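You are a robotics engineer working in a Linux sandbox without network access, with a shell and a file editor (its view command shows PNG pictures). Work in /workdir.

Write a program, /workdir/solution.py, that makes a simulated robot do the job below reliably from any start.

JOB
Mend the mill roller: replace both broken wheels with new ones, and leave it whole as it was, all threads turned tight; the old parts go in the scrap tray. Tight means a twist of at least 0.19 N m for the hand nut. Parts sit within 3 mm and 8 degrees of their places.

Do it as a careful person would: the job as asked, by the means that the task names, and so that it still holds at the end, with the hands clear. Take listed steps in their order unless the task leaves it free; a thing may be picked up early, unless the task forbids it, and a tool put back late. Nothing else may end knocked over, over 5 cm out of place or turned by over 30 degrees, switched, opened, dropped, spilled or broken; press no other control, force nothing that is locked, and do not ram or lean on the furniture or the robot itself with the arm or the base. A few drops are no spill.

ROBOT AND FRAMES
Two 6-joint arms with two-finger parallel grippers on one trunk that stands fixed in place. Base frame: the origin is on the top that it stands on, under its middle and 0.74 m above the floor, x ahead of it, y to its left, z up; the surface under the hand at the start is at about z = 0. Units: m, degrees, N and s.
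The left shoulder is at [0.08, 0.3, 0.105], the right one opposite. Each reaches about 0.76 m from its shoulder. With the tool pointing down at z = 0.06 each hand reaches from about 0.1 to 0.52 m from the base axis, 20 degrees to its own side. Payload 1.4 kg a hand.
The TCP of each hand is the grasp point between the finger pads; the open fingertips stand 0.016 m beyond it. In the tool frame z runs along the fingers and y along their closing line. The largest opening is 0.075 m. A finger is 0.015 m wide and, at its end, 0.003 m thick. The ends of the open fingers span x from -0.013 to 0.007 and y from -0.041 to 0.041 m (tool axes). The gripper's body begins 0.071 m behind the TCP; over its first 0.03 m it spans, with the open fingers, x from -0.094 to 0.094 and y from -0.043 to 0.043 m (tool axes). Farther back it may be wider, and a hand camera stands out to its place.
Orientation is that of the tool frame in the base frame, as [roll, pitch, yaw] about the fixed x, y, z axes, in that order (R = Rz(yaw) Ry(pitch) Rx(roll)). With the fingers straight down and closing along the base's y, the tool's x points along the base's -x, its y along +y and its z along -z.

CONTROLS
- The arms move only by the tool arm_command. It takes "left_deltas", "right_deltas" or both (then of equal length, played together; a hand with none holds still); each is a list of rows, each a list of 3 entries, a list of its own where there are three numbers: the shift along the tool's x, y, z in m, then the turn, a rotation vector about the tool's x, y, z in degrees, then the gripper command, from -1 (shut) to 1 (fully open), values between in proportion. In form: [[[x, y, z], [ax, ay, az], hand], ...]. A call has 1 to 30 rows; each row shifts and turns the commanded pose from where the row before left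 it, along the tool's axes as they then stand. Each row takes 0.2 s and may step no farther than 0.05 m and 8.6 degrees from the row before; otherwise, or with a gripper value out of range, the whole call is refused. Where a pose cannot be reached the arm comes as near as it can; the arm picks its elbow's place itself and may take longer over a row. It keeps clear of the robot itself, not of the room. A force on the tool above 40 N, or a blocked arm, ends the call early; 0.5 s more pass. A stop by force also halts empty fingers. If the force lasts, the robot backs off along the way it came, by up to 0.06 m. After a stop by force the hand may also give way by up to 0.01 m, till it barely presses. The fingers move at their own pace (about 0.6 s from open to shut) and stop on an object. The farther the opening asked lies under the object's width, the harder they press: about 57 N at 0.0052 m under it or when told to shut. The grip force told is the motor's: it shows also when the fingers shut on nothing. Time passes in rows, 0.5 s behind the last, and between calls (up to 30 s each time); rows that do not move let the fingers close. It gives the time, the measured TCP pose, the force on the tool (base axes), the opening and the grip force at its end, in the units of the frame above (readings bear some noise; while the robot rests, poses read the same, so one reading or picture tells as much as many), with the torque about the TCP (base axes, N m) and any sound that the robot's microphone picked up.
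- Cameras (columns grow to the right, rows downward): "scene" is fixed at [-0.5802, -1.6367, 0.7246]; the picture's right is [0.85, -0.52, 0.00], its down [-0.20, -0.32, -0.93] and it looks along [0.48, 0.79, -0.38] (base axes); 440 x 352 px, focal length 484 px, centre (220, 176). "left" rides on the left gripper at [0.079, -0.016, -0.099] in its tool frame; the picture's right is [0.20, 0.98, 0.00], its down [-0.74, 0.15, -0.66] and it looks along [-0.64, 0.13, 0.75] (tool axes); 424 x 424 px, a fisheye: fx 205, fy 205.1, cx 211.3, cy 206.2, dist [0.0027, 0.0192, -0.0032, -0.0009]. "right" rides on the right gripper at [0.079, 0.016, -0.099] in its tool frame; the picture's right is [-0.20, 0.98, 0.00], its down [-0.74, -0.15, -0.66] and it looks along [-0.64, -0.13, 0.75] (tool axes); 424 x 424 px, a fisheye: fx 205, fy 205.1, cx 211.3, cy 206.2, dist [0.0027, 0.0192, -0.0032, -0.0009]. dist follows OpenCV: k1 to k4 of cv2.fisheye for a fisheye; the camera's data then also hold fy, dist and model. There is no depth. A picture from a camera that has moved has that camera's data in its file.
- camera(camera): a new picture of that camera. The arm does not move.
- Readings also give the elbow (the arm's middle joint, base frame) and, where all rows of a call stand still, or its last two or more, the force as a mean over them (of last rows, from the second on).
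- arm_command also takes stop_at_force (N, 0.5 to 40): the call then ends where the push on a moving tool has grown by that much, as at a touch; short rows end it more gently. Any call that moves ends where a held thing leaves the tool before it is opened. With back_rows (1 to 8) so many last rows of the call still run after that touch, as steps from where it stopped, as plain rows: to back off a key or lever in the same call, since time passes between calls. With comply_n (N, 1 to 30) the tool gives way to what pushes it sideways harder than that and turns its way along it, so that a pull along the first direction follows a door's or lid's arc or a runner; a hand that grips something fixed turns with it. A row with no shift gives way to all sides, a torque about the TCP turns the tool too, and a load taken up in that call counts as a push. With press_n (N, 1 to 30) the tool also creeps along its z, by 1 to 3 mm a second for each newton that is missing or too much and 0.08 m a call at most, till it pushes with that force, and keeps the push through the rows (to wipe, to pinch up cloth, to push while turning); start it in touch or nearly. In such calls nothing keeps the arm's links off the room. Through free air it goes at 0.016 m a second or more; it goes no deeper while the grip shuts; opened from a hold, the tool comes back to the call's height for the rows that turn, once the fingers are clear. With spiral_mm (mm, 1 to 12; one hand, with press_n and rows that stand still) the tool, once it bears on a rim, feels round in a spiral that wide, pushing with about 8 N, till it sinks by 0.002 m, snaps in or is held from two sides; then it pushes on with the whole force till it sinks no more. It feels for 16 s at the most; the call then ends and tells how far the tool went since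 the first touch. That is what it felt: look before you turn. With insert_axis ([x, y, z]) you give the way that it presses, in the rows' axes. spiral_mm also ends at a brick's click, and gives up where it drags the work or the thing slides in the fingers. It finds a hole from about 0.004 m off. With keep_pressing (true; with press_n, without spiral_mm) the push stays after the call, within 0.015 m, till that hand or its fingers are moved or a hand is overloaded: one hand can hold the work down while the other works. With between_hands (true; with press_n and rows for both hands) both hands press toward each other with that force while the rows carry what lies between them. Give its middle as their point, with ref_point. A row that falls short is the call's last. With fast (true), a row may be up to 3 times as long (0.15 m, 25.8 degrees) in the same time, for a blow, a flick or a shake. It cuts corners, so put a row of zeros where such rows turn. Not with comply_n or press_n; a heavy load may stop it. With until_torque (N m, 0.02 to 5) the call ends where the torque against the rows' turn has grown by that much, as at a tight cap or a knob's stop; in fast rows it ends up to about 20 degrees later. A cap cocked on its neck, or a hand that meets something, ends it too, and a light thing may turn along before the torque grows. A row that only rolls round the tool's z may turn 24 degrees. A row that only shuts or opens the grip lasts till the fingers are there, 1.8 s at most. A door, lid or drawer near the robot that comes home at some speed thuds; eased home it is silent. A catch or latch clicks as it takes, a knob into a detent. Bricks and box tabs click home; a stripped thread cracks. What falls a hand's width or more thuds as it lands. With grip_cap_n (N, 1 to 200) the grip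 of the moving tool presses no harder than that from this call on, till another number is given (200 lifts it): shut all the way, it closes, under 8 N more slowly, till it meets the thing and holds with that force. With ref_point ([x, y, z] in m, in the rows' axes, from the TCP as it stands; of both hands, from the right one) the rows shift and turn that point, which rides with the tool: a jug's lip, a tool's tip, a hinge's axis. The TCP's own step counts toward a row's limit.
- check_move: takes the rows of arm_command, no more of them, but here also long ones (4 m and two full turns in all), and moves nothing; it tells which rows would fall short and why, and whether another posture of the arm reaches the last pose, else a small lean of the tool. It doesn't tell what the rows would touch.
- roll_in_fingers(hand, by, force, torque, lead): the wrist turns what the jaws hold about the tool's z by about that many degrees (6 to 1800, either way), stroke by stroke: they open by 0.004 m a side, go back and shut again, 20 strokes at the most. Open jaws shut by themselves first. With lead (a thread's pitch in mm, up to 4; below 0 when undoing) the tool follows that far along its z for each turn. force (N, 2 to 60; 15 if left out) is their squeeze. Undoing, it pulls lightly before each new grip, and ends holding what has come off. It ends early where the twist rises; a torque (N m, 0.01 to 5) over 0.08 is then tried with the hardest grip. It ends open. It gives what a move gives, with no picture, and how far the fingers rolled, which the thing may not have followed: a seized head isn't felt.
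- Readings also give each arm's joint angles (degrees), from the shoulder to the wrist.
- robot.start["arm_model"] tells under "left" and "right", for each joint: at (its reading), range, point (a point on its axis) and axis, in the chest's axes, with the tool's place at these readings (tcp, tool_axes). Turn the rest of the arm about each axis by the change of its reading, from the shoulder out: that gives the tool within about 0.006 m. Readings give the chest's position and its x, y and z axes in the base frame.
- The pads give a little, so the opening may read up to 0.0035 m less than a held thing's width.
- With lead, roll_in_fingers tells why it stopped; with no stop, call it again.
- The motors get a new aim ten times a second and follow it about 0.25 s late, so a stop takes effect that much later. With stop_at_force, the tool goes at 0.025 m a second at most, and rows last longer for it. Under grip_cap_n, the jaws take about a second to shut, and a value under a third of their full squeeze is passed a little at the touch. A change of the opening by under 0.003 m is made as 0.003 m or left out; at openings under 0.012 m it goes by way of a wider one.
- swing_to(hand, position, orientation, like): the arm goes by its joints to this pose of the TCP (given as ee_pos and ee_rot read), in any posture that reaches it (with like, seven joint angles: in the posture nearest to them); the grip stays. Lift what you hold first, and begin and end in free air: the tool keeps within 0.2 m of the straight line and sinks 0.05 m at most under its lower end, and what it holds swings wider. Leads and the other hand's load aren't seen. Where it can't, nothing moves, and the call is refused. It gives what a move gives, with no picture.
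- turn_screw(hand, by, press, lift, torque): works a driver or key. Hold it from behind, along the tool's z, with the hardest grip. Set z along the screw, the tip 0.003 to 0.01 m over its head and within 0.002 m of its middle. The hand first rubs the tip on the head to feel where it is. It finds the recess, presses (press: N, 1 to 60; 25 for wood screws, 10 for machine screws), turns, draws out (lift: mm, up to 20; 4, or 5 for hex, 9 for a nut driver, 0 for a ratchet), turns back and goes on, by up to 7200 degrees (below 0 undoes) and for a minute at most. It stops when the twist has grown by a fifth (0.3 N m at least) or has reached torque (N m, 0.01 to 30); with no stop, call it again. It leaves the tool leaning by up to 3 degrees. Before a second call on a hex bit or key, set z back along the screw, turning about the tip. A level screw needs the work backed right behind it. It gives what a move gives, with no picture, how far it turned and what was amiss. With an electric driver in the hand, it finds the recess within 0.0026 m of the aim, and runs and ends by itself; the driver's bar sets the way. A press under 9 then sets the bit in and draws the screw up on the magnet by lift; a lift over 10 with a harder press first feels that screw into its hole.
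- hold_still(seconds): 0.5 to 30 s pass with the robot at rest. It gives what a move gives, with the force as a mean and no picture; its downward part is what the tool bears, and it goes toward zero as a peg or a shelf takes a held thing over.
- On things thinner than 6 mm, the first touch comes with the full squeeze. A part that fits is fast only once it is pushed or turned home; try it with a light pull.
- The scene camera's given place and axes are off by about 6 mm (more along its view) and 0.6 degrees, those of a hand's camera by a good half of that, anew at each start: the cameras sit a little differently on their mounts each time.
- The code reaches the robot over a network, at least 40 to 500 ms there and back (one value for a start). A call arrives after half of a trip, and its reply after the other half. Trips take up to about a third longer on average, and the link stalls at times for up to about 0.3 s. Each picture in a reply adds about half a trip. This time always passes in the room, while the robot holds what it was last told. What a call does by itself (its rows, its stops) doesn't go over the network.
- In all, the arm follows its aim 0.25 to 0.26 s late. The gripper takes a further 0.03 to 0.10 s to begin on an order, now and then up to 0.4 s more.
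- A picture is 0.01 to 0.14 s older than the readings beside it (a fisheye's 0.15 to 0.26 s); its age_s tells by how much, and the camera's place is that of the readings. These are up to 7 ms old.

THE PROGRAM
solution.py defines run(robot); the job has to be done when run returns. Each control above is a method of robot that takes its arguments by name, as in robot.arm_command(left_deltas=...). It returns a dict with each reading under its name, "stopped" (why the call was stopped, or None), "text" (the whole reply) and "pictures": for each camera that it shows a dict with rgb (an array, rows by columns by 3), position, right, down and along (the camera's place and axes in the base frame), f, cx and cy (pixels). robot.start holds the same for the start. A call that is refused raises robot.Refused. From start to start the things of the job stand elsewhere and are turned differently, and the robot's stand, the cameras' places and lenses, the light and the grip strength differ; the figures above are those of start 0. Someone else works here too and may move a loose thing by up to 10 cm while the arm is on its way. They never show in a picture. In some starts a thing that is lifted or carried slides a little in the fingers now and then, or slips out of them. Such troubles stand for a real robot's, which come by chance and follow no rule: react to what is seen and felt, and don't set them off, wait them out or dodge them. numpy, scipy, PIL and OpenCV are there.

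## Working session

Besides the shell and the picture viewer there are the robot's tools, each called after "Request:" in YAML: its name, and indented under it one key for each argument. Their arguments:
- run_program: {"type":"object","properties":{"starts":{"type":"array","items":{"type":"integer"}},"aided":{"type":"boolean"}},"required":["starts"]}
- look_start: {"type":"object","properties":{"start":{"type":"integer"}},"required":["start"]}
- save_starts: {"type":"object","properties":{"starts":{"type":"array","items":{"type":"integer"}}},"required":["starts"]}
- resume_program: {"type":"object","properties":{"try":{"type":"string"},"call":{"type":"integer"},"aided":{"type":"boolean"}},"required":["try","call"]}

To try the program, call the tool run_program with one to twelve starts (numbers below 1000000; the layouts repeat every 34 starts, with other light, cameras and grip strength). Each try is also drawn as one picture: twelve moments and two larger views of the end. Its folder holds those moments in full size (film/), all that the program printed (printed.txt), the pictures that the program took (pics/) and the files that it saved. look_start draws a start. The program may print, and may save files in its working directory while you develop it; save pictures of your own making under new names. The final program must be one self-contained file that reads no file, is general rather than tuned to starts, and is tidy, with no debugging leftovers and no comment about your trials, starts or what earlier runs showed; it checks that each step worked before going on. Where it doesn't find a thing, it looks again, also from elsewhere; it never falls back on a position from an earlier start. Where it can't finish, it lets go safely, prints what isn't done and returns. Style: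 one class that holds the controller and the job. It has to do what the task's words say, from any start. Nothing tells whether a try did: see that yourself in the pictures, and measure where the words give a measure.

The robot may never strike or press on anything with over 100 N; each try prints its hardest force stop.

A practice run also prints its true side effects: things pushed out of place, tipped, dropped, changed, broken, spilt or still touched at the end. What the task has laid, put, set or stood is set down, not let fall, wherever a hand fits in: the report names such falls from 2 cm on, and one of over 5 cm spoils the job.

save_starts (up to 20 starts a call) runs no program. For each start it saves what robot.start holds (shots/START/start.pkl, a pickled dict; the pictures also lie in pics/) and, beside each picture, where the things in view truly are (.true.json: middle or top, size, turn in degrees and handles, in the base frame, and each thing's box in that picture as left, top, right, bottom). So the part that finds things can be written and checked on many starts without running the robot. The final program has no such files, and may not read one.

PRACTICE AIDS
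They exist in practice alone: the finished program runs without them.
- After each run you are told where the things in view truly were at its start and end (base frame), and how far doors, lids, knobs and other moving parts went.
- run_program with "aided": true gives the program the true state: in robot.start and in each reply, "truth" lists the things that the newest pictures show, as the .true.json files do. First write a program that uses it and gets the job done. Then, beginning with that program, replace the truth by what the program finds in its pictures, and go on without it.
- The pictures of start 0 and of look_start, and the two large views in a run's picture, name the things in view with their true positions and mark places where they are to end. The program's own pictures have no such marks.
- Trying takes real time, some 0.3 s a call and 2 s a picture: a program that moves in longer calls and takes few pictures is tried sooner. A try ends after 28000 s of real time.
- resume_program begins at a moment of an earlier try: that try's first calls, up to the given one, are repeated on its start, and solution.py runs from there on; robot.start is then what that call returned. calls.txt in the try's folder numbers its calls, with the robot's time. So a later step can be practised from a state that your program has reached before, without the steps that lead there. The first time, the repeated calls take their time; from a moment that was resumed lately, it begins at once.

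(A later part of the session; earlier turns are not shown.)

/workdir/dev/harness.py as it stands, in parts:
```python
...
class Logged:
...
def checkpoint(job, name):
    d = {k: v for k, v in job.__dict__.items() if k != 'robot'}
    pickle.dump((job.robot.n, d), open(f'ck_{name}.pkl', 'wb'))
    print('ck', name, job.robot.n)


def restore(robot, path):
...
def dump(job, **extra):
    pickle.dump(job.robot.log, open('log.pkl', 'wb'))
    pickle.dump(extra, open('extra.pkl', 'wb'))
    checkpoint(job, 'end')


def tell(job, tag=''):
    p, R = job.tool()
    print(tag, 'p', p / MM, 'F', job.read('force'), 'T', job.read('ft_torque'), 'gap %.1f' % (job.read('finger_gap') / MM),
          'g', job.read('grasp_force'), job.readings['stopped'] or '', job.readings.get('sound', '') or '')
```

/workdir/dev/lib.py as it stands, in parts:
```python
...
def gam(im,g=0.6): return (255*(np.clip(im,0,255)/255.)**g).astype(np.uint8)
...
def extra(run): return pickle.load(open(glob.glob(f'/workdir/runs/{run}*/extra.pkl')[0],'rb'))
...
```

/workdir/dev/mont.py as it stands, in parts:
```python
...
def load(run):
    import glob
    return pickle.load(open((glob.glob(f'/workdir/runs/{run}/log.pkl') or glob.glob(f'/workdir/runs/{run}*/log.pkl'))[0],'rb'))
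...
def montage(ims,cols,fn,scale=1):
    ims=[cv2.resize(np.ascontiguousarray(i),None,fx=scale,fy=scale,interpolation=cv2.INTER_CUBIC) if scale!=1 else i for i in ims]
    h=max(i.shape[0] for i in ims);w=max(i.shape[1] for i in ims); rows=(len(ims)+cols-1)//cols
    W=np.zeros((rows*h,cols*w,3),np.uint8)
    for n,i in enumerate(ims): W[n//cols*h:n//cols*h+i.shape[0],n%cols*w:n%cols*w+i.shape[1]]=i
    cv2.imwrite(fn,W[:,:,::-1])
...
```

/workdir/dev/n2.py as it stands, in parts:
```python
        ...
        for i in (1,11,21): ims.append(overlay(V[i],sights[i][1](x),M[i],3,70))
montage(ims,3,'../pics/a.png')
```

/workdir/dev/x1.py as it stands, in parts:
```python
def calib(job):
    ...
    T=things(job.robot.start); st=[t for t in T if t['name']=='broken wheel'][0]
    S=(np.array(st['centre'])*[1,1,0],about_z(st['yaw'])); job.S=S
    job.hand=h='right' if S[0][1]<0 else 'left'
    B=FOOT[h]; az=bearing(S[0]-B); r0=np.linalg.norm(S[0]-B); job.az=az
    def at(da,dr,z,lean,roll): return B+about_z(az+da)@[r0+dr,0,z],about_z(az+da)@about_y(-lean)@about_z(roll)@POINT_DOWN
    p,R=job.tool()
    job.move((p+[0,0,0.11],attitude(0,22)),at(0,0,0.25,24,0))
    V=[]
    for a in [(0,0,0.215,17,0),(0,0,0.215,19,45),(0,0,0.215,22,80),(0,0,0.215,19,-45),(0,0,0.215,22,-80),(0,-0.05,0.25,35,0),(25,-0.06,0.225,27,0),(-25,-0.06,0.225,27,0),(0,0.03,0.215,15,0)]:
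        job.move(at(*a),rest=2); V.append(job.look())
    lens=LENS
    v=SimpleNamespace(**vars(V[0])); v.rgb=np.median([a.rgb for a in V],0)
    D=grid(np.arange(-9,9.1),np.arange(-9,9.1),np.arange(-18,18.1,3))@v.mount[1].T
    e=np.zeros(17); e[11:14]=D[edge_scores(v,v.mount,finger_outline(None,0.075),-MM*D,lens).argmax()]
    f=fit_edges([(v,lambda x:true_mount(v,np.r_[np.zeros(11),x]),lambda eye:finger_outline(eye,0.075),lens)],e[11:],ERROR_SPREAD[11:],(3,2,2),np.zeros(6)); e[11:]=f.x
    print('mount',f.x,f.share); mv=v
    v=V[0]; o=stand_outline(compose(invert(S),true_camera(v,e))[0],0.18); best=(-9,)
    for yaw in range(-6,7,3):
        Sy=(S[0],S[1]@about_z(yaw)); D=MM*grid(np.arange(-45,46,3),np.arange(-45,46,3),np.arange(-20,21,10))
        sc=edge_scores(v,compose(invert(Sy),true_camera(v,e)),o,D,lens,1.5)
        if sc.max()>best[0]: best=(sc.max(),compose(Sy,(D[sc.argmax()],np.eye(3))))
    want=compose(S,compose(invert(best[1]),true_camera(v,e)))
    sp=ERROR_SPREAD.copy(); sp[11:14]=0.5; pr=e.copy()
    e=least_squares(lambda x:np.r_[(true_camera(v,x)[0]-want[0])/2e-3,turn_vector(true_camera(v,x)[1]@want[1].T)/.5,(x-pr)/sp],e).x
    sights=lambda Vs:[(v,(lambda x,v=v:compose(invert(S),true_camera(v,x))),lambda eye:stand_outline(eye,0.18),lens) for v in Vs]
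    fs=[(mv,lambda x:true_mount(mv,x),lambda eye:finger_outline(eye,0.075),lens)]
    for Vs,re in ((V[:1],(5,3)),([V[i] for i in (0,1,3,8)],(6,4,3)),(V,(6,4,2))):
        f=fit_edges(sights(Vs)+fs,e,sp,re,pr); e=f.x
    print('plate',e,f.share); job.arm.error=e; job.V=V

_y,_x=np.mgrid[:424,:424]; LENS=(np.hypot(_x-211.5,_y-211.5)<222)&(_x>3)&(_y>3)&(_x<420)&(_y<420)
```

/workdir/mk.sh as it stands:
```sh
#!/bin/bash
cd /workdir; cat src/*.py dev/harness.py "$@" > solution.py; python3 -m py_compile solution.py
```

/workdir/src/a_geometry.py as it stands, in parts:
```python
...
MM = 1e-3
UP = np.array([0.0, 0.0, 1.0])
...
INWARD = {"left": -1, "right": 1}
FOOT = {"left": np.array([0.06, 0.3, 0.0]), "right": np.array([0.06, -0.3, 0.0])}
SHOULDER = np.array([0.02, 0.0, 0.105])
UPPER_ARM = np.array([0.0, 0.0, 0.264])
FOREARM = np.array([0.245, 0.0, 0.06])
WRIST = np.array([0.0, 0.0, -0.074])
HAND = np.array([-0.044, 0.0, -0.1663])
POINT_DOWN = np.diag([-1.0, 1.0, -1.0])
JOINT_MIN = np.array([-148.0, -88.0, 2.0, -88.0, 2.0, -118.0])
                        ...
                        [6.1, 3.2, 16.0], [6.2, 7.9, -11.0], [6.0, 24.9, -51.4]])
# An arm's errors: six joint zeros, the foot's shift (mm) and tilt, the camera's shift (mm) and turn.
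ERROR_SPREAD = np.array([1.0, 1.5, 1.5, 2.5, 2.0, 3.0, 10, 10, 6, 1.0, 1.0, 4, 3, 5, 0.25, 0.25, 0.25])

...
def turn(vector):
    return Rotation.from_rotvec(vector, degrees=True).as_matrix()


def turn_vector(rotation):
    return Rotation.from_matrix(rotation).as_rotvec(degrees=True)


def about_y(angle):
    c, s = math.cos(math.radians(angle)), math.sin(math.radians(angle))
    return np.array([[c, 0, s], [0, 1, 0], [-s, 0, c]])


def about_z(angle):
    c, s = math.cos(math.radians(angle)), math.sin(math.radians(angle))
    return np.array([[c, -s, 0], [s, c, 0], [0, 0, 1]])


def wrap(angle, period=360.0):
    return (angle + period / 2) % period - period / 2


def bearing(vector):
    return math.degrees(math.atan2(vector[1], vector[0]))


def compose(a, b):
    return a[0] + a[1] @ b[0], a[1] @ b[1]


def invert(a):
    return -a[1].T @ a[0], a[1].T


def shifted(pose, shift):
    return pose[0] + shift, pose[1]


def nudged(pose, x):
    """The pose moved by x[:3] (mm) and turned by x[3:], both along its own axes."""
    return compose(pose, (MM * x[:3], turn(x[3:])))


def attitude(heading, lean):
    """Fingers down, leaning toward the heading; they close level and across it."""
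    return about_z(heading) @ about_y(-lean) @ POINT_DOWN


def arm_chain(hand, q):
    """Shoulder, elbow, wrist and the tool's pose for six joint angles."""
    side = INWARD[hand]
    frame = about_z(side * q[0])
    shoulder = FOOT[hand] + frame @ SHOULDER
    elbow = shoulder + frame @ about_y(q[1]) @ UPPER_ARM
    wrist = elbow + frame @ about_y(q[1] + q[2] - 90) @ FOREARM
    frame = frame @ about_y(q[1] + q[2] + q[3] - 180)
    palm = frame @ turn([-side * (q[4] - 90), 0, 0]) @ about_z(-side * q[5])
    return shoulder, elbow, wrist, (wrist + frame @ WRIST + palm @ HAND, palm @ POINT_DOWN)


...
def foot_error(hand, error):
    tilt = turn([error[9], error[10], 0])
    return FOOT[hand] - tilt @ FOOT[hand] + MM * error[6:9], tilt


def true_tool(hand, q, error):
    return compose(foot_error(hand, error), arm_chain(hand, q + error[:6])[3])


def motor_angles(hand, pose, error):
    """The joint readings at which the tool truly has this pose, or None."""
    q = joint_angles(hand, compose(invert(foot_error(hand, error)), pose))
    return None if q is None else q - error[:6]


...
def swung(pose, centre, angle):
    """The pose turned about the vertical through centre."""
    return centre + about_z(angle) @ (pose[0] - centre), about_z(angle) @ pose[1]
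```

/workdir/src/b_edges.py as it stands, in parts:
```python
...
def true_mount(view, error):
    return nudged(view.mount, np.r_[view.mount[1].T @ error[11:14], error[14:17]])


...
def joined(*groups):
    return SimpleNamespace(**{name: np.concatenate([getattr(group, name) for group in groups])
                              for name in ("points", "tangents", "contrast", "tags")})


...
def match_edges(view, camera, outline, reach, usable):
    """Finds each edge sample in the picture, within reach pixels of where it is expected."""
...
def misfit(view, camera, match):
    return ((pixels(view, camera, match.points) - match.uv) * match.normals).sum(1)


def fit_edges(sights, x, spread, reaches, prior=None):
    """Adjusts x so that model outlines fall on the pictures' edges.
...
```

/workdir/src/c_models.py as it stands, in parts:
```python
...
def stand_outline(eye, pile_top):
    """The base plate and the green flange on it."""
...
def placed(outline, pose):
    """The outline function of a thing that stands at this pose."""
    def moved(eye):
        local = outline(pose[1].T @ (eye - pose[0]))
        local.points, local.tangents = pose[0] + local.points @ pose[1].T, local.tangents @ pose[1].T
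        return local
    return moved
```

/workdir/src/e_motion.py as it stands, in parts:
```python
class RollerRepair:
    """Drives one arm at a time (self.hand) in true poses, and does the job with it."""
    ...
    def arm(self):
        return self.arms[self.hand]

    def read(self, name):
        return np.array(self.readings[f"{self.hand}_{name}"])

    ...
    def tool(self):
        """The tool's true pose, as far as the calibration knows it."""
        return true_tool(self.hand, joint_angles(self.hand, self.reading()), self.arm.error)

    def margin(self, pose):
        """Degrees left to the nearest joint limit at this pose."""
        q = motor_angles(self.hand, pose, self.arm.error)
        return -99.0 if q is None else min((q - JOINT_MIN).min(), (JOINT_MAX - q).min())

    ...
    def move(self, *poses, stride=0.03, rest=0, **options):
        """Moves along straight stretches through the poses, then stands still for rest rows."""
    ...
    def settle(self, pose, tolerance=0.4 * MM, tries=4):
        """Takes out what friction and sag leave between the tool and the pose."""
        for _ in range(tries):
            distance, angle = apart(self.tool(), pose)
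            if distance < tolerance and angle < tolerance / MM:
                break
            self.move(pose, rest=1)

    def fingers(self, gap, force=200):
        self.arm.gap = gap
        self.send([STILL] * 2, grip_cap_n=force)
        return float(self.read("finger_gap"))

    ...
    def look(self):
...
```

```bash
cd /workdir/dev && cat > n5.py <<'E'
from lib import *
from scipy.optimize import least_squares
import os
if not os.path.exists('n5.pkl'):
    K=pickle.load(open('n1.pkl','rb'));P4=pickle.load(open('n4.pkl','rb'));out={}
    for run,(V,S,e,pr,sp,ny) in K.items():
        ny={'006_start9':3.5}.get(run,0); nut=placed(nut_outline,(0.1485*UP,about_z(ny-90))); L=[]
        for v,p in zip(V,P4[run][0]):
            c0=compose(invert(S),p[1])
            o=(lambda eye:joined(stand_outline(eye,0.18),nut(eye))) if c0[0][2]>0.22 else (lambda eye:stand_outline(eye,0.18))
            m=match_edges(v,c0,o(c0[0]),1.5,LENS); r=misfit(v,c0,m); w=np.sqrt(m.weights/(1+(r/0.3)**2))/0.25
            J=np.stack([(misfit(v,nudged(c0,d*1e-3),m)-r)/1e-3 for d in np.eye(6)],1)*w[:,None]
            C=np.linalg.inv(J.T@J+np.diag([.04]*3+[1]*3))+np.diag([0.1**2]*3+[0.04**2]*3)
            L.append((v.q,p[1],np.linalg.cholesky(np.linalg.inv(C)).T,v.mount,v.hand))
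        out[run]=(L,pr,e)
    pickle.dump(out,open('n5.pkl','wb'))
D=pickle.load(open('n5.pkl','rb'))
def chain(hand,q,x):
    side=INWARD[hand]; q=q+x[:6]
    sh,el,wr,(tcp,R)=arm_chain(hand,q); u=about_z(side*q[0])@[1,0,0]
    palmc=tcp-R@POINT_DOWN@(HAND*[1,1,0.45])
    t3=(palmc-wr)@u; t2=(palmc-el)@u+0.6*(wr-el)@u; t1=(palmc-sh)@u+0.6*(wr-sh)@u+1.0*(el-sh)@u
    t4=(palmc-wr)@np.cross(UP,u)
    q=q+np.array([0,x[25]*t1/0.5,x[26]*t2/0.4,x[27]*t3/0.05,x[28]*t4/0.05,0])
    frame=about_z(side*q[0]); sh=FOOT[hand]+frame@SHOULDER
    el=sh+frame@about_y(q[1])@(UPPER_ARM+MM*x[22]*UP)
    wr=el+frame@about_y(q[1]+q[2]-90)@(FOREARM+[MM*x[23],0,0])
    frame=frame@about_y(q[1]+q[2]+q[3]-180)
    palm=frame@turn([-side*(q[4]-90),0,0])@about_z(-side*q[5])
    return compose(foot_error(hand,x),nudged((wr+frame@(WRIST+MM*x[24]*UP)+palm@HAND,palm@POINT_DOWN),np.r_[x[17:22],0]))
for name,on in (('base',[]),('handshift',[17,18,19]),('handtilt',[20,21]),('links',[22,23,24]),('flex',[25,26,27,28]),('all',range(17,29))):
    print(name)
    for run,(L,pr,e) in D.items():
        sp=np.r_[ERROR_SPREAD,np.full(12,1e-3)]; sp[11:14]=0.4; sp[14:17]=0.15
        full=np.r_[np.zeros(17),3,3,3,1,1,3,3,3,1,1,1,1]
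        for i in on: sp[i]=full[i]
        x0=np.r_[pr,np.zeros(12)]
        def res(x):
            o=[]
            for q,c,W,mount,h in L:
                d=compose(invert(c),compose(chain(h,q,x),true_mount(SimpleNamespace(mount=mount),x)))
                o.append(W@np.r_[d[0]/MM,turn_vector(d[1])])
            return np.r_[np.concatenate(o),(x-x0)/sp]
        r=least_squares(res,np.r_[e,np.zeros(12)],x_scale=sp,max_nfev=12)
        print('  ',round(2*r.cost),r.x[:11].round(1),(r.x-x0)[11:17].round(1),r.x[list(on)].round(1))
E
python3 n5.py
```

```text
base
   836 [ 0.1  1.3  0.   0.1  0.   1.3  2.5 -1.9 -2.5  0.1 -1.3] [-0.4  0.1 -1.7 -0.3 -0.1 -0.1] []
   936 [ 0.7  1.2 -0.2  3.4  2.4  4.  14.8  0.1 -4.9  0.2 -0.9] [-0.7 -0.2 -2.8 -0.1 -0.1 -0.1] []
   720 [-0.3  0.7  0.4  2.1  0.4  0.1 12.3  2.4 -4.1 -0.1 -0.9] [-0.5  0.  -2.  -0.3 -0.1 -0.1] []
   814 [-0.2  1.7 -0.1 -0.6 -0.9 -3.6 -0.5 -0.4 -1.8 -0.1 -1.6] [-0.6  0.1 -1.5 -0.1  0.   0. ] []
handshift
   801 [ 0.1  1.2  0.1 -0.1  0.   1.3  2.5 -1.9 -3.4  0.1 -1.3] [-0.   0.  -0.1 -0.2 -0.1 -0.1] [-0.4  0.2 -3.1]
   847 [ 0.7  1.1 -0.   3.2  2.4  4.  14.9  0.1 -6.1  0.2 -0.8] [-0.  -0.  -0.1 -0.1 -0.1 -0.1] [-0.6 -0.2 -4.9]
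   677 [-0.3  0.7  0.6  2.   0.4  0.  12.4  2.5 -5.  -0.1 -0.8] [-0.   0.  -0.1 -0.3 -0.1 -0.1] [-0.4  0.1 -3.4]
   786 [-0.2  1.7  0.  -0.7 -0.9 -3.6 -0.4 -0.4 -2.5 -0.1 -1.6] [-0.   0.  -0.  -0.1  0.   0. ] [-0.6  0.1 -2.7]
handtilt
   834 [ 0.1  1.3  0.   0.1  0.   1.3  2.5 -1.9 -2.6  0.1 -1.3] [-0.2 -0.  -1.6 -0.4  0.   0. ] [0.1 0.1]
   924 [ 0.7  1.2 -0.2  3.4  2.4  3.9 14.8  0.1 -5.   0.2 -0.9] [ 0.  -0.2 -2.5 -0.5 -0.1  0. ] [0.  0.4]
   718 [-0.3  0.7  0.5  2.1  0.4  0.  12.3  2.4 -4.2 -0.1 -0.9] [-0.2 -0.1 -1.9 -0.5 -0.  -0. ] [0.1 0.1]
   811 [-0.2  1.7 -0.1 -0.6 -0.9 -3.6 -0.5 -0.4 -1.8 -0.1 -1.6] [-0.3  0.  -1.4 -0.3 -0.  -0. ] [0.  0.2]
links
   665 [ 0.1  1.2  0.1  0.2  0.   1.3  2.7 -1.7 -4.1  0.1 -1.5] [-0.2  0.1  0.2 -0.3 -0.  -0.1] [2.8 1.8 0.5]
   758 [ 0.8  1.2 -0.1  3.4  2.4  4.  14.9  0.1 -6.7  0.2 -1. ] [-0.6 -0.1 -0.1 -0.1 -0.1 -0.1] [2.8 1.1 1.9]
   588 [-0.3  0.7  0.5  2.2  0.4  0.1 12.5  2.5 -5.7 -0.1 -1. ] [-0.3  0.1  0.1 -0.4 -0.1 -0.1] [3.  1.1 0.5]
   680 [-0.2  1.6  0.  -0.4 -0.9 -3.6 -0.3 -0.6 -3.  -0.2 -1.7] [-0.4  0.1  0.1 -0.2 -0.  -0. ] [2.3 1.8 0.1]
flex
   599 [ 0.1  0.7 -0.9 -0.2  0.   1.3  3.  -1.5  0.5  0.1 -1.4] [-0.1  0.1  0.8 -0.2 -0.1 -0.1] [1.  1.1 0.3 1. ]
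   666 [ 0.8  0.8 -1.1  3.1  2.4  4.  15.3  0.4 -1.1  0.3 -1. ] [-0.4 -0.1  0.3 -0.  -0.2 -0.1] [0.6 1.1 0.3 0.9]
   502 [-0.3  0.3 -0.6  1.9  0.5  0.1 12.9  2.8 -0.9 -0.  -1. ] [-0.2  0.1  0.7 -0.3 -0.1 -0.1] [0.7 1.2 0.2 1.2]
   649 [-0.2  1.3 -1.2 -0.8 -1.  -3.6 -0.1 -0.9  0.7 -0.2 -1.7] [-0.3  0.1  0.6 -0.1  0.   0. ] [ 0.7  1.2  0.2 -1.2]
all
   506 [ 0.1  0.7 -0.3  0.   0.   1.2  3.2 -1.4 -0.2  0.2 -1.5] [-0.  -0.   0.1  0.  -0.   0. ] [-0.4 -0.1  3.   0.2 -0.3  3.1  1.5 -0.4  1.   0.5  0.2  1. ]
   630 [ 0.8  0.9 -0.7  3.2  2.4  4.  15.3  0.4 -1.5  0.3 -1. ] [-0. -0.  0. -0. -0.  0.] [-0.3 -0.4  0.4  0.2 -0.   2.4  0.7 -2.1  0.6  0.7  0.3  0.8]
   458 [-0.3  0.4 -0.4  2.   0.4  0.  12.9  2.8 -0.9  0.  -1.1] [-0.  -0.   0.1  0.  -0.  -0. ] [-0.6 -0.2  3.2  0.2 -0.3  2.4  0.5  0.1  0.7  0.9  0.3  1.3]
   584 [-0.2  1.3 -0.6 -0.6 -1.  -3.6 -0.  -1.   0.1 -0.3 -1.8] [-0.   0.   0.1  0.  -0.   0. ] [-0.4  0.2  3.5 -0.  -0.1  2.2  1.4  0.8  0.7  0.7  0.2 -1.3]
```

```bash
cd /workdir && python3 - <<'E'
p='src/a_geometry.py'; s=open(p).read()
s=s.replace('''def about_y(angle):''','''def about_x(angle):
    c, s = math.cos(math.radians(angle)), math.sin(math.radians(angle))
    return np.array([[1, 0, 0], [0, c, -s], [0, s, c]])


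def about_y(angle):''')
s=s.replace("turn([-side * (q[4] - 90), 0, 0])","about_x(-side * (q[4] - 90))")
s=s.replace("tilt = turn([error[9], error[10], 0])","tilt = about_x(error[9]) @ about_y(error[10])")
s=s.replace('''def true_tool(hand, q, error):
    return compose(foot_error(hand, error), arm_chain(hand, q + error[:6])[3])
''','''def joint_errors(hand, q, error):
    """True minus read joint angles: the zeros are off, and the joints yield to the arm's weight."""
    shoulder, elbow, wrist, (tcp, axes) = arm_chain(hand, q)
    outward, sideways, _ = about_z(INWARD[hand] * q[0]).T
    palm = tcp + axes @ HAND_WEIGHT
    loads = np.array([(palm + 0.6 * wrist + elbow - 2.6 * shoulder) @ outward,
                      (palm + 0.6 * wrist - 1.6 * elbow) @ outward,
                      (palm - wrist) @ outward, (palm - wrist) @ sideways * INWARD[hand]])
    return error[:6] + np.r_[0, JOINT_YIELD * (1 + error[17:21]) * loads, 0]


def true_tool(hand, q, error):
    return compose(foot_error(hand, error), arm_chain(hand, q + joint_errors(hand, q, error))[3])
''')
s=s.replace("return None if q is None else q - error[:6]","return None if q is None else q - joint_errors(hand, q - joint_errors(hand, q, error), error)")
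s=s.replace('''POINT_DOWN =''','''HAND_WEIGHT = np.array([-0.044, 0.0, -0.075])
JOINT_YIELD = np.array([1.5, 2.9, 5.0, 20.0])
POINT_DOWN =''')
s=s.replace('''# An arm's errors: six joint zeros, the foot's shift (mm) and tilt, the camera's shift (mm) and turn.
ERROR_SPREAD = np.array([1.0, 1.5, 1.5, 2.5, 2.0, 3.0, 10, 10, 6, 1.0, 1.0, 4, 3, 5, 0.25, 0.25, 0.25])''','''# An arm's errors: six joint zeros, the foot's shift (mm) and tilt, the camera's shift (mm) and turn,
# and how much more than JOINT_YIELD the four loaded joints give.
ERROR_SPREAD = np.r_[1.0, 1.5, 1.5, 2.5, 2.0, 3.0, 10, 10, 3, 1.0, 1.5, 4, 3, 5, [0.25] * 3, [0.25] * 4]
MOUNT = slice(11, 17)''')
open(p,'w').write(s)
p='src/e_motion.py'; s=open(p).read()
s=s.replace("np.zeros(17)","0 * ERROR_SPREAD")
open(p,'w').write(s)
p='dev/x1.py'; s=open(p).read()
s=s.replace("e=np.zeros(17)","e=np.zeros(21)").replace("e[11:],ERROR_SPREAD[11:]","e[MOUNT],ERROR_SPREAD[MOUNT]").replace("e[11:]=f.x","e[MOUNT]=f.x")
s=s.replace("(0,0,0.215,22,80),","(0,0,0.215,22,70),").replace("(0,0,0.215,22,-80)","(0,0,0.215,22,-70)")
s=s.replace("""    print('plate',e,f.share); job.arm.error=e; job.V=V""","""    print('plate',e,f.share)
    ny=[t for t in T if t['name']=='hand nut'][0]['yaw']-st['yaw']-90; job.ny=ny+st['yaw']
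    nut=placed(nut_outline,(0.1485*UP,about_z(ny)))
    ss=[(v,c,lambda eye:joined(stand_outline(eye,0.18),nut(eye)),u) for v,c,o,u in sights(V)]
    f=fit_edges(ss+fs,e,sp,(7,5,3,2),pr); e=f.x
    print('nut',e,f.shares); job.arm.error=e""")
open(p,'w').write(s)
E
cat > dev/x2.py <<'E'
def run(robot):
    job=RollerRepair(Logged(robot)); V=[]
    try:
        calib(job); checkpoint(job,'cal')
        S=job.S; az=job.az
        # lobe or valley pointing along the heading
        hd=az+wrap(job.ny-az-36,36)+0; 
        k=round(wrap(hd-job.ny,72)/36)   # 0: lobe along heading
        off=0.006 if k==0 else -0.006
        print('hd',hd,'az',az,k)
        def G(phi,z=0.168): return swung((S[0]+about_z(hd)@[off,0,z],attitude(hd,15)),S[0],phi)
        print([job.margin(G(a)) for a in (-72,-36,0,36,72)])
        job.move(G(-36,0.21),rest=2); job.settle(G(-36,0.21)); V.append(job.look())
        job.fingers(0.062)
        job.move(G(-36),stride=0.015,rest=1); tell(job,'down'); job.settle(G(-36)); tell(job,'set'); print(G(-36)[0]/MM); V.append(job.look())
        job.fingers(0); tell(job,'shut'); V.append(job.look())
        for a in range(-30,37,6):
            job.move(swung(job.tool(),S[0],6)); tell(job,'%d %.1f'%(a,wrap(bearing(-job.tool()[1][:,0])-hd)))
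        V.append(job.look())
        job.fingers(0.062); tell(job,'open'); V.append(job.look())
    finally:
        dump(job,V=V)
E
./mk.sh dev/x1.py dev/x2.py
```

```text
(no output)
```

Request:
run_program:
  starts: [1]
  aided: true

```text
start 1: the program ran to its end; ended at 62 s after 49 calls; force stops 0; side effects: none; picture: runs/009_start1/film.png
truly, at the start (base frame, m): crusher wheel middle [0.225, -0.2, 0.034], turned -90.0 degrees; crusher wheel middle [0.225, -0.2, 0.061], turned -90.0 degrees; crusher wheel middle [0.165, -0.046, 0.009], turned 174.0 degrees; crusher wheel middle [0.301, -0.008, 0.009], turned 81.0 degrees; drive gear middle [0.225, -0.2, 0.141], turned -90.0 degrees; hand nut middle [0.223, -0.2, 0.163], turned -90.0 degrees; broken wheel middle [0.225, -0.2, 0.088], turned -90.0 degrees; broken wheel middle [0.225, -0.2, 0.115], turned -90.0 degrees; apple mill hopper middle [0.5, 0.24, 0.072], turned -82.0 degrees; leaflet middle [0.406, -0.566, 0.133], turned -86.0 degrees; scrap tray middle [0.19, -0.5, 0.015], turned -90.0 degrees
truly, at the end (base frame, m): crusher wheel middle [0.225, -0.2, 0.034], turned -90.0 degrees; crusher wheel middle [0.225, -0.2, 0.061], turned -90.0 degrees; crusher wheel middle [0.165, -0.046, 0.009], turned 174.0 degrees; crusher wheel middle [0.301, -0.008, 0.009], turned 81.0 degrees; drive gear middle [0.225, -0.2, 0.141], turned -90.0 degrees; hand nut middle [0.224, -0.202, 0.163], turned -21.0 degrees; broken wheel middle [0.225, -0.2, 0.088], turned -90.0 degrees; broken wheel middle [0.225, -0.2, 0.115], turned -90.0 degrees; apple mill hopper middle [0.5, 0.24, 0.072], turned -82.0 degrees; scrap tray middle [0.19, -0.5, 0.015], turned -90.0 degrees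; leaflet middle [0.406, -0.566, 0.133], turned -86.0 degrees
mount [ 2.37  0.87 -7.8   0.17 -0.02 -0.14] 1.0
plate [-0.22  0.43 -0.23 -0.98 -0.05  0.86  1.88 -1.11  0.85  0.53 -1.89  2.68  1.1  -7.37 -0.11 -0.08 -0.13 -0.11  0.24 -0.18 -0.36] 0.997002997002997
nut [-0.2   0.36 -0.5  -0.58 -0.02  0.83  2.03 -1.03  2.28 -0.03 -1.13  2.29  1.21 -7.01 -0.05 -0.13 -0.07 -0.25  0.11 -0.24 -0.26] {'': np.float64(0.9864864864864865), 'nut': np.float64(0.8544303797468354), 'flange': np.float64(0.9921568627450981), 'plate': np.float64(0.9940387481371088)}
ck cal 19
hd 36.0 az 31.21840276434637 0
[np.float64(5.244978882593458), np.float64(11.89036140792767), np.float64(13.810723917575203), np.float64(10.407507588823009), np.float64(2.7290016089454667)]
down p [ 229.5  -200.85  168.8 ] F [1.4 1.3 1.1] T [ 0.02  0.01 -0.03] gap 62.0 g 0.0  
set p [ 231.47 -200.11  168.07] F [-0.9  0.2 -2. ] T [-0.03 -0.01 -0.01] gap 62.0 g 0.0  
[ 231. -200.  168.]
shut p [ 231.78 -200.51  167.38] F [-1.7 -0.1  0. ] T [-0.07 -0.09 -0.08] gap 43.4 g 55.0  
-30 -32.4 p [ 231.74 -198.69  167.53] F [2.  2.2 2.3] T [-0.33 -0.02 -0.41] gap 42.8 g 52.0  
-24 -26.7 p [ 231.89 -198.5   167.6 ] F [-0.1  2.8  0.2] T [-0.6  -0.15 -0.42] gap 42.8 g 51.6  
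-18 -20.2 p [ 231.64 -197.53  167.46] F [1.3 3.2 0.9] T [-0.37 -0.17 -0.26] gap 42.8 g 51.5  
-12 -13.4 p [ 231.82 -196.88  167.44] F [ 1.8  2.8 -0.7] T [-0.29 -0.17 -0.22] gap 42.8 g 51.8  
-6 -7.2 p [ 231.31 -195.9   167.42] F [1.1 1.9 4.8] T [-0.32  0.08 -0.11] gap 42.8 g 51.6  
0 -0.6 p [ 231.01 -195.73  167.51] F [-1.9  0.5 -0.9] T [-0.01 -0.14 -0.03] gap 42.8 g 51.6  
6 5.2 p [ 230.33 -194.05  167.5 ] F [ 1.2 -1.4  1. ] T [ 0.06  0.16 -0.06] gap 42.8 g 51.5  
12 11.2 p [ 229.86 -193.67  167.51] F [0.8 1.3 0.7] T [-0.11  0.07 -0.08] gap 42.8 g 50.8  
18 17.2 p [ 229.5  -193.69  167.63] F [1.2 0.9 2.6] T [-0.23  0.11 -0.03] gap 42.7 g 50.7  
24 23.3 p [ 228.56 -193.4   167.76] F [2.1 2.7 1.6] T [-0.25  0.11 -0.06] gap 42.7 g 51.4  
30 29.2 p [ 228.34 -192.8   167.8 ] F [1.3 0.9 2.7] T [-0.01  0.03 -0.11] gap 42.7 g 50.5  
36 35.0 p [ 227.51 -192.4   167.54] F [1.2 0.9 2.7] T [-0.1   0.38 -0.06] gap 42.7 g 51.1  
open p [ 227.75 -193.4   167.38] F [ 0.   0.5 -1.3] T [-0.01 -0.09 -0.04] gap 61.7 g 0.0  
ck end 49
```

```bash
cd /workdir/dev && cat > sh.py <<'E'
from lib import *
# sh.py RUN idx cols crop scale
V=extra(sys.argv[1])['V']
idx=range(len(V)) if len(sys.argv)<3 or sys.argv[2]=='-' else [int(a) for a in sys.argv[2].split(',')]
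cols=int(sys.argv[3]) if len(sys.argv)>3 else 3
x0,y0,x1,y1=[int(a) for a in sys.argv[4].split(',')] if len(sys.argv)>4 else (0,0,424,424)
ims=[]
for i in idx:
    im=gam(V[i].rgb[y0:y1,x0:x1],0.75).copy(); cv2.putText(im,str(i),(2,12),0,0.4,(255,255,0),1); ims.append(im)
montage(ims,cols,'../pics/a.png',float(sys.argv[5]) if len(sys.argv)>5 else 1)
E
python3 sh.py 009 - 3 100,60,324,300 2; python3 - <<'E'
from lib import *
L=load('009'); print(L[-2]['text'][:900] if 'text' in L[-2] else ''); print(L[-3]['text'])
E
```

```text
time_s: 61.6
left_ee_pos: [0.307, 0.2972, 0.1361]
left_ee_rot: [-179.6, 0.0, -179.8]
left_force: [0.8, 0.0, 0.5]
left_mean force: [0.43, -0.17, 0.55]
left_ft_torque: [0.0, 0.02, 0.04]
left_finger_gap: 0.075
left_grasp_force: 0.0
left_joint angles: [0.3, 4.1, 0.0, 97.9, 78.1, 89.6, 0.5]
left_elbow: [0.0989, 0.2999, 0.368]
right_ee_pos: [0.2291, -0.1913, 0.1676]
right_ee_rot: [179.0, 15.4, -107.4]
right_force: [0.0, 0.5, -1.3]
right_mean force: [-0.75, 0.04, -0.64]
right_ft_torque: [-0.01, -0.09, -0.04]
right_finger_gap: 0.0617
right_grasp_force: 0.0
right_joint angles: [31.8, -17.4, 0.0, 108.5, 77.7, 79.2, -39.8]
right_elbow: [0.01, -0.331, 0.3568]
right joints allow a turn about the tool's z of: [180.0, -80.0]
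chest position: [-0.0, 0.0001, 0.1049]
chest axes: [[1.0, 0.0, 0.0], [0.0, 1.0, 0.0], [0.0, 0.0, 1.0]]
taken
```

View /workdir/pics/a.png

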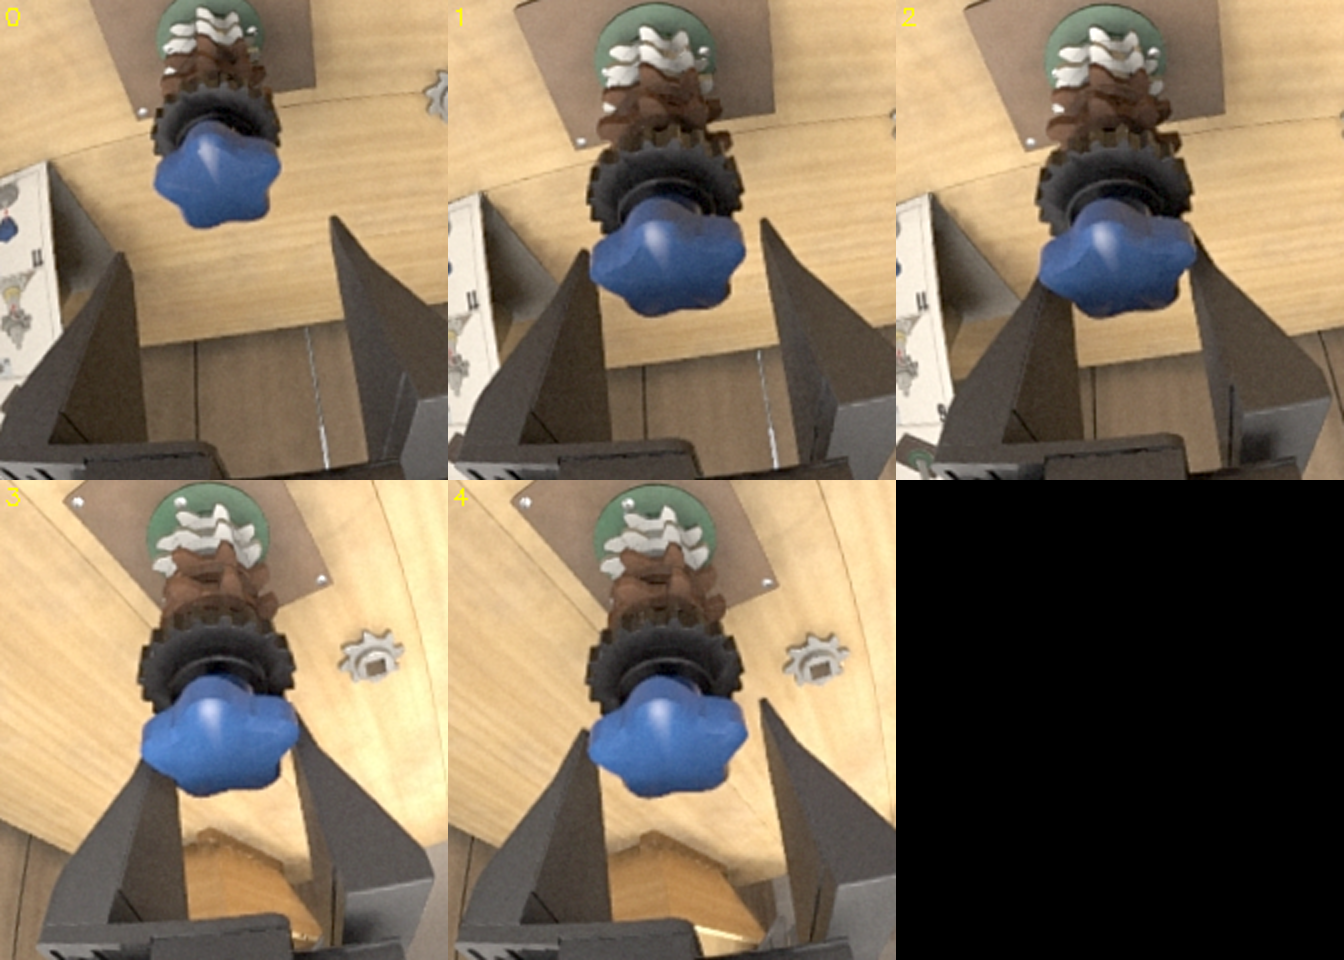

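```bash
cd /workdir && cat > dev/x3.py <<'E'
def run(robot):
    job=restore(robot,'/workdir/runs/009_start1/ck_end.pkl'); V=[]
    try:
        S=job.S; hd=36.0; z=0.168
        def G(phi,z): return swung((S[0]+about_z(hd)@[-0.006,0,z],attitude(hd,15)),S[0],phi)
        for i in range(60):
            job.move(*[G(a,z) for a in (18,0,-18,-39)],rest=1); job.settle(G(-39,z),0.8*MM,1)
            if i%5==0: V.append(job.look())
            g=job.fingers(0,30); t0=job.tool()
            job.move(*[swung(t0,S[0],a) for a in np.linspace(7.2,72,10)]); t1=job.tool(); T=job.read('ft_torque')[2]
            job.move(shifted(t1,0.005*UP),rest=2); t2=job.tool()
            print(i,'gap %.1f'%(g/MM),'z',np.array([t0[0][2],t1[0][2],t2[0][2]])/MM,'turn %.1f'%wrap(bearing(t1[1][:,0])-bearing(t0[1][:,0])),'T',T,job.read('mean force'),job.readings['stopped'] or '')
            if t2[0][2]-t1[0][2]>0.0035: V.append(job.look()); break
            job.move(shifted(t2,-0.005*UP))
            job.fingers(0.060)
    finally:
        dump(job,V=V)
E
./mk.sh dev/x1.py dev/x3.py
```

```text
(no output)
```

Request:
resume_program:
  try: "009_start1"
  call: 49
  aided: true

```text
start 1: the program ran to its end; ended at 892 s after 423 calls; force stops 0; side effects: none; picture: runs/010_start1/film.png
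truly, at the start (base frame, m): crusher wheel middle [0.225, -0.2, 0.034], turned -90.0 degrees; crusher wheel middle [0.225, -0.2, 0.061], turned -90.0 degrees; crusher wheel middle [0.165, -0.046, 0.009], turned 174.0 degrees; crusher wheel middle [0.301, -0.008, 0.009], turned 81.0 degrees; drive gear middle [0.225, -0.2, 0.141], turned -90.0 degrees; hand nut middle [0.223, -0.2, 0.163], turned -90.0 degrees; broken wheel middle [0.225, -0.2, 0.088], turned -90.0 degrees; broken wheel middle [0.225, -0.2, 0.115], turned -90.0 degrees; apple mill hopper middle [0.5, 0.24, 0.072], turned -82.0 degrees; leaflet middle [0.406, -0.566, 0.133], turned -86.0 degrees; scrap tray middle [0.19, -0.5, 0.015], turned -90.0 degrees
truly, at the end (base frame, m): crusher wheel middle [0.225, -0.2, 0.034], turned -90.0 degrees; crusher wheel middle [0.225, -0.2, 0.061], turned -90.0 degrees; crusher wheel middle [0.165, -0.046, 0.009], turned 174.0 degrees; crusher wheel middle [0.301, -0.008, 0.009], turned 81.0 degrees; drive gear middle [0.225, -0.2, 0.141], turned -90.0 degrees; hand nut middle [0.144, -0.183, 0.014], turned -153.0 degrees; broken wheel middle [0.225, -0.2, 0.088], turned -90.0 degrees; broken wheel middle [0.225, -0.2, 0.115], turned -90.0 degrees; apple mill hopper middle [0.5, 0.24, 0.072], turned -82.0 degrees; scrap tray middle [0.19, -0.5, 0.015], turned -90.0 degrees; leaflet middle [0.406, -0.566, 0.133], turned -86.0 degrees
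gap 45.1 z [168.79 168.58 172.06] turn 71.5 T -0.05 [-1.18 -0.18 -2.38] 
29 gap 9.4 z [168.79 168.45 169.41] turn 70.4 T -0.2 [ -1.65   0.1  -19.84] 
30 gap 9.4 z [167.89 167.78 168.73] turn 70.4 T -0.23 [ -1.56   1.05 -19.93] 
31 gap 9.4 z [169.   168.98 169.61] turn 70.6 T -0.21 [ -1.52   0.15 -15.48] 
32 gap 9.4 z [168.8  168.55 169.3 ] turn 70.7 T -0.19 [ -1.05   0.23 -16.11] 
33 gap 9.4 z [168.49 168.58 169.41] turn 70.3 T -0.23 [ -2.42   0.96 -17.35] 
34 gap 9.4 z [168.6  168.48 169.01] turn 70.6 T -0.23 [ -1.02  -0.35 -16.27] 
35 gap 9.4 z [167.4  167.68 168.53] turn 70.5 T -0.19 [ -1.74   0.06 -18.95] 
36 gap 9.4 z [167.78 168.22 168.94] turn 70.6 T -0.21 [ -1.67  -0.14 -21.04] 
37 gap 9.4 z [167.9  167.67 168.61] turn 70.6 T -0.22 [ -1.91  -0.23 -15.48] 
38 gap 9.4 z [168.8  168.69 169.43] turn 70.7 T -0.23 [ -2.07   0.64 -17.12] 
39 gap 9.4 z [168.5  168.68 169.11] turn 70.6 T -0.29 [ -1.32   0.24 -19.4 ] 
40 gap 9.4 z [168.8  168.45 169.5 ] turn 70.3 T -0.18 [ -1.63   0.65 -18.84] 
41 gap 9.4 z [167.78 167.91 169.05] turn 70.3 T -0.18 [ -0.45  -2.   -17.9 ] 
42 gap 9.4 z [167.99 168.2  169.04] turn 70.6 T -0.25 [ -2.    -0.34 -17.14] 
43 gap 9.4 z [168.6  168.58 169.41] turn 70.4 T -0.24 [ -0.47  -0.99 -18.96] 
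44 gap 9.4 z [168.19 168.18 169.01] turn 70.3 T -0.22 [  0.09   0.82 -18.67] 
45 gap 9.4 z [168.2  168.07 168.79] turn 70.5 T -0.17 [ -1.24  -0.6  -20.16] 
46 gap 9.4 z [168.3  168.36 169.08] turn 70.6 T -0.19 [ -0.51   1.22 -15.63] 
47 gap 9.4 z [168.2  168.   168.62] turn 70.6 T -0.22 [ -0.87  -0.85 -15.71] 
48 gap 9.4 z [168.3  168.48 169.02] turn 70.7 T -0.19 [ -0.99   0.51 -20.25] 
49 gap 9.4 z [168.3  167.94 168.88] turn 70.6 T -0.22 [ -1.76   1.25 -16.39] 
50 gap 9.4 z [168.1  168.18 168.82] turn 70.2 T -0.26 [ -1.57   0.36 -17.48] 
51 gap 9.4 z [168.21 168.09 169.23] turn 70.6 T -0.22 [ -1.42  -0.01 -20.58] 
52 gap 9.4 z [167.79 167.99 168.62] turn 70.4 T -0.23 [ -1.42  -0.32 -16.94] 
53 gap 9.4 z [168.8  168.8  169.72] turn 71.0 T -0.27 [ -1.15   0.59 -19.89] 
54 gap 9.4 z [167.89 167.87 168.7 ] turn 70.7 T -0.17 [ -1.36  -0.07 -20.44] 
55 gap 9.4 z [167.91 167.78 168.61] turn 70.7 T -0.22 [ -1.83   0.53 -17.61] 
56 gap 9.4 z [167.99 168.08 169.11] turn 70.4 T -0.22 [  0.13   0.55 -16.57] 
57 gap 9.4 z [167.8  168.21 169.06] turn 70.5 T -0.2 [ -1.38   1.7  -15.39] 
58 gap 9.4 z [167.59 167.98 168.61] turn 70.3 T -0.23 [ -0.82  -0.61 -21.05] 
59 gap 9.4 z [168.6  168.17 169.01] turn 70.5 T -0.19 [ -1.85   0.49 -16.61] 
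ck end 472
```

```bash
cd /workdir/dev && head -32 ../runs/010_start1/printed.txt; head -3 ../runs/010_start1/calls.txt; tail -2 ../runs/010_start1/calls.txt; python3 sh.py 010 0,2,4,5,6,7 3 100,60,324,300 2
```

```text
0 gap 47.2 z [167.5  167.68 168.83] turn 71.1 T -0.09 [ -1.57  -0.35 -20.34] 
1 gap 47.2 z [167.8  168.08 169.22] turn 71.1 T -0.06 [ -1.27  -0.1  -17.79] 
2 gap 47.3 z [168.2  168.11 169.34] turn 71.6 T -0.01 [ -3.43   0.63 -20.32] 
3 gap 47.3 z [167.8  167.76 168.4 ] turn 71.5 T -0.09 [ -1.25  -0.24 -19.54] 
4 gap 47.2 z [167.6  167.78 168.73] turn 71.4 T -0.14 [ -2.08  -0.01 -18.98] 
5 gap 47.2 z [167.89 167.87 168.81] turn 71.4 T -0.08 [ -1.99   0.39 -15.16] 
6 gap 47.2 z [168.2  168.49 169.42] turn 71.4 T -0.07 [ -2.5   -0.59 -18.59] 
7 gap 47.2 z [168.39 168.52 169.35] turn 71.2 T -0.08 [ -2.34   0.31 -19.25] 
8 gap 47.2 z [168.59 168.39 169.43] turn 71.4 T -0.1 [ -2.98   0.95 -18.53] 
9 gap 47.0 z [167.76 167.88 169.13] turn 71.3 T -0.07 [ -2.05   0.23 -22.6 ] 
10 gap 47.0 z [167.8  168.29 169.13] turn 71.2 T -0.11 [ -1.66  -0.09 -16.67] 
11 gap 47.0 z [167.98 168.48 169.21] turn 71.3 T -0.11 [ -2.09  -0.09 -17.6 ] 
12 gap 46.9 z [167.78 168.07 168.93] turn 71.1 T -0.03 [ -3.44   0.81 -21.01] 
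13 gap 46.9 z [167.39 167.5  168.54] turn 71.3 T -0.06 [ -3.06   0.32 -19.9 ] 
14 gap 46.9 z [168.18 168.49 169.12] turn 71.1 T -0.06 [ -2.67   0.34 -14.67] 
15 gap 46.8 z [168.   167.99 169.03] turn 71.4 T -0.08 [ -1.87   1.59 -18.1 ] 
16 gap 46.7 z [168.2  168.3  169.23] turn 71.4 T -0.07 [ -0.26   1.04 -14.73] 
17 gap 46.6 z [167.88 168.29 169.12] turn 71.5 T -0.07 [ -1.96  -0.17 -16.95] 
18 gap 46.3 z [167.48 167.57 168.61] turn 71.4 T -0.06 [ -1.25   1.1  -17.78] 
19 gap 46.3 z [168.49 168.49 169.23] turn 71.2 T -0.07 [ -1.46   0.01 -16.02] 
20 gap 46.3 z [168.78 168.92 169.66] turn 71.4 T -0.09 [ -3.68   0.49 -19.55] 
21 gap 46.1 z [168.28 168.67 169.52] turn 71.5 T -0.05 [ -3.07   1.03 -19.38] 
22 gap 45.8 z [168.09 168.38 169.2 ] turn 71.2 T -0.08 [ -1.67  -0.51 -18.45] 
23 gap 45.7 z [168.07 168.31 168.95] turn 71.5 T -0.1 [ -3.16   0.63 -17.94] 
24 gap 45.4 z [167.87 168.08 169.02] turn 71.4 T -0.08 [ -3.     1.15 -16.95] 
25 gap 45.4 z [168.57 168.59 169.54] turn 71.2 T -0.07 [ -3.2    0.85 -18.74] 
26 gap 45.4 z [168.07 168.48 169.12] turn 71.2 T -0.1 [ -3.6    1.43 -17.88] 
27 gap 45.2 z [167.98 167.8  168.94] turn 71.2 T -0.1 [ -3.16   1.71 -18.62] 
28 gap 45.1 z [168.79 168.58 172.06] turn 71.5 T -0.05 [-1.18 -0.18 -2.38] 
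29 gap 9.4 z [168.79 168.45 169.41] turn 70.4 T -0.2 [ -1.65   0.1  -19.84] 
30 gap 9.4 z [167.89 167.78 168.73] turn 70.4 T -0.23 [ -1.56   1.05 -19.93] 
31 gap 9.4 z [169.   168.98 169.61] turn 70.6 T -0.21 [ -1.52   0.15 -15.48] 
1 2.7 s arm_command
2 4.3 s arm_command
3 4.6 s camera
471 890.1 s arm_command
472 892.1 s arm_command
```

View /workdir/pics/a.png

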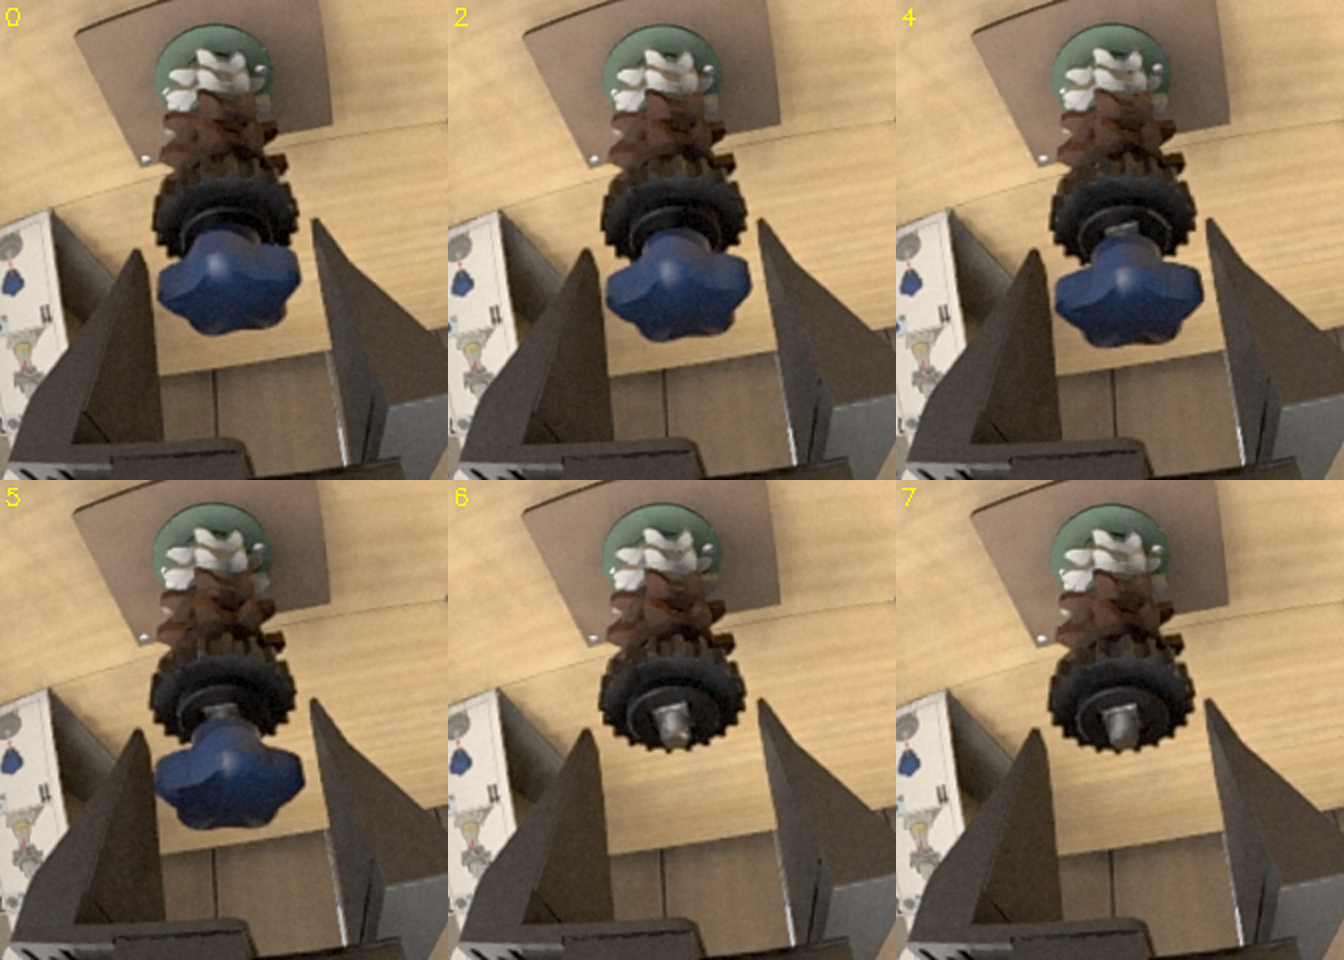

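```bash
cd /workdir/dev && ls ../runs/009_start1/film; python3 - <<'E'
from lib import *
L=load('010')
for d in L[1:]:
    if d['call'][0]=='arm_command' and d['right_finger_gap']<0.02: print(d['n']); break
n=d['n']
for d in L[1:]:
    if n-8<d['n']<=n: print(d['n'],d['call'][0],d.get('right_finger_gap'),d.get('right_ee_pos'),d.get('right_mean force'))
E
```

```text
00_0s.png
01_7s.png
02_14s.png
03_20s.png
04_26s.png
05_32s.png
06_39s.png
07_44s.png
08_50s.png
09_55s.png
10_60s.png
11_62s.png
257
250 arm_command 0.0451 [0.2202, -0.1976, 0.169] [-0.35, 0.1, 0.0]
251 arm_command 0.045 [0.2234, -0.2034, 0.1687] None
252 arm_command 0.045 [0.2219, -0.2048, 0.1721] [-1.18, -0.18, -2.38]
253 arm_command 0.045 [0.221, -0.2059, 0.1692] None
254 arm_command 0.06 [0.2208, -0.2056, 0.1693] [0.17, 0.08, 0.28]
255 arm_command 0.06 [0.2223, -0.1998, 0.1673] None
256 arm_command 0.06 [0.2206, -0.1989, 0.1692] None
257 arm_command 0.0094 [0.2208, -0.1989, 0.169] [0.13, -0.21, 0.24]
```

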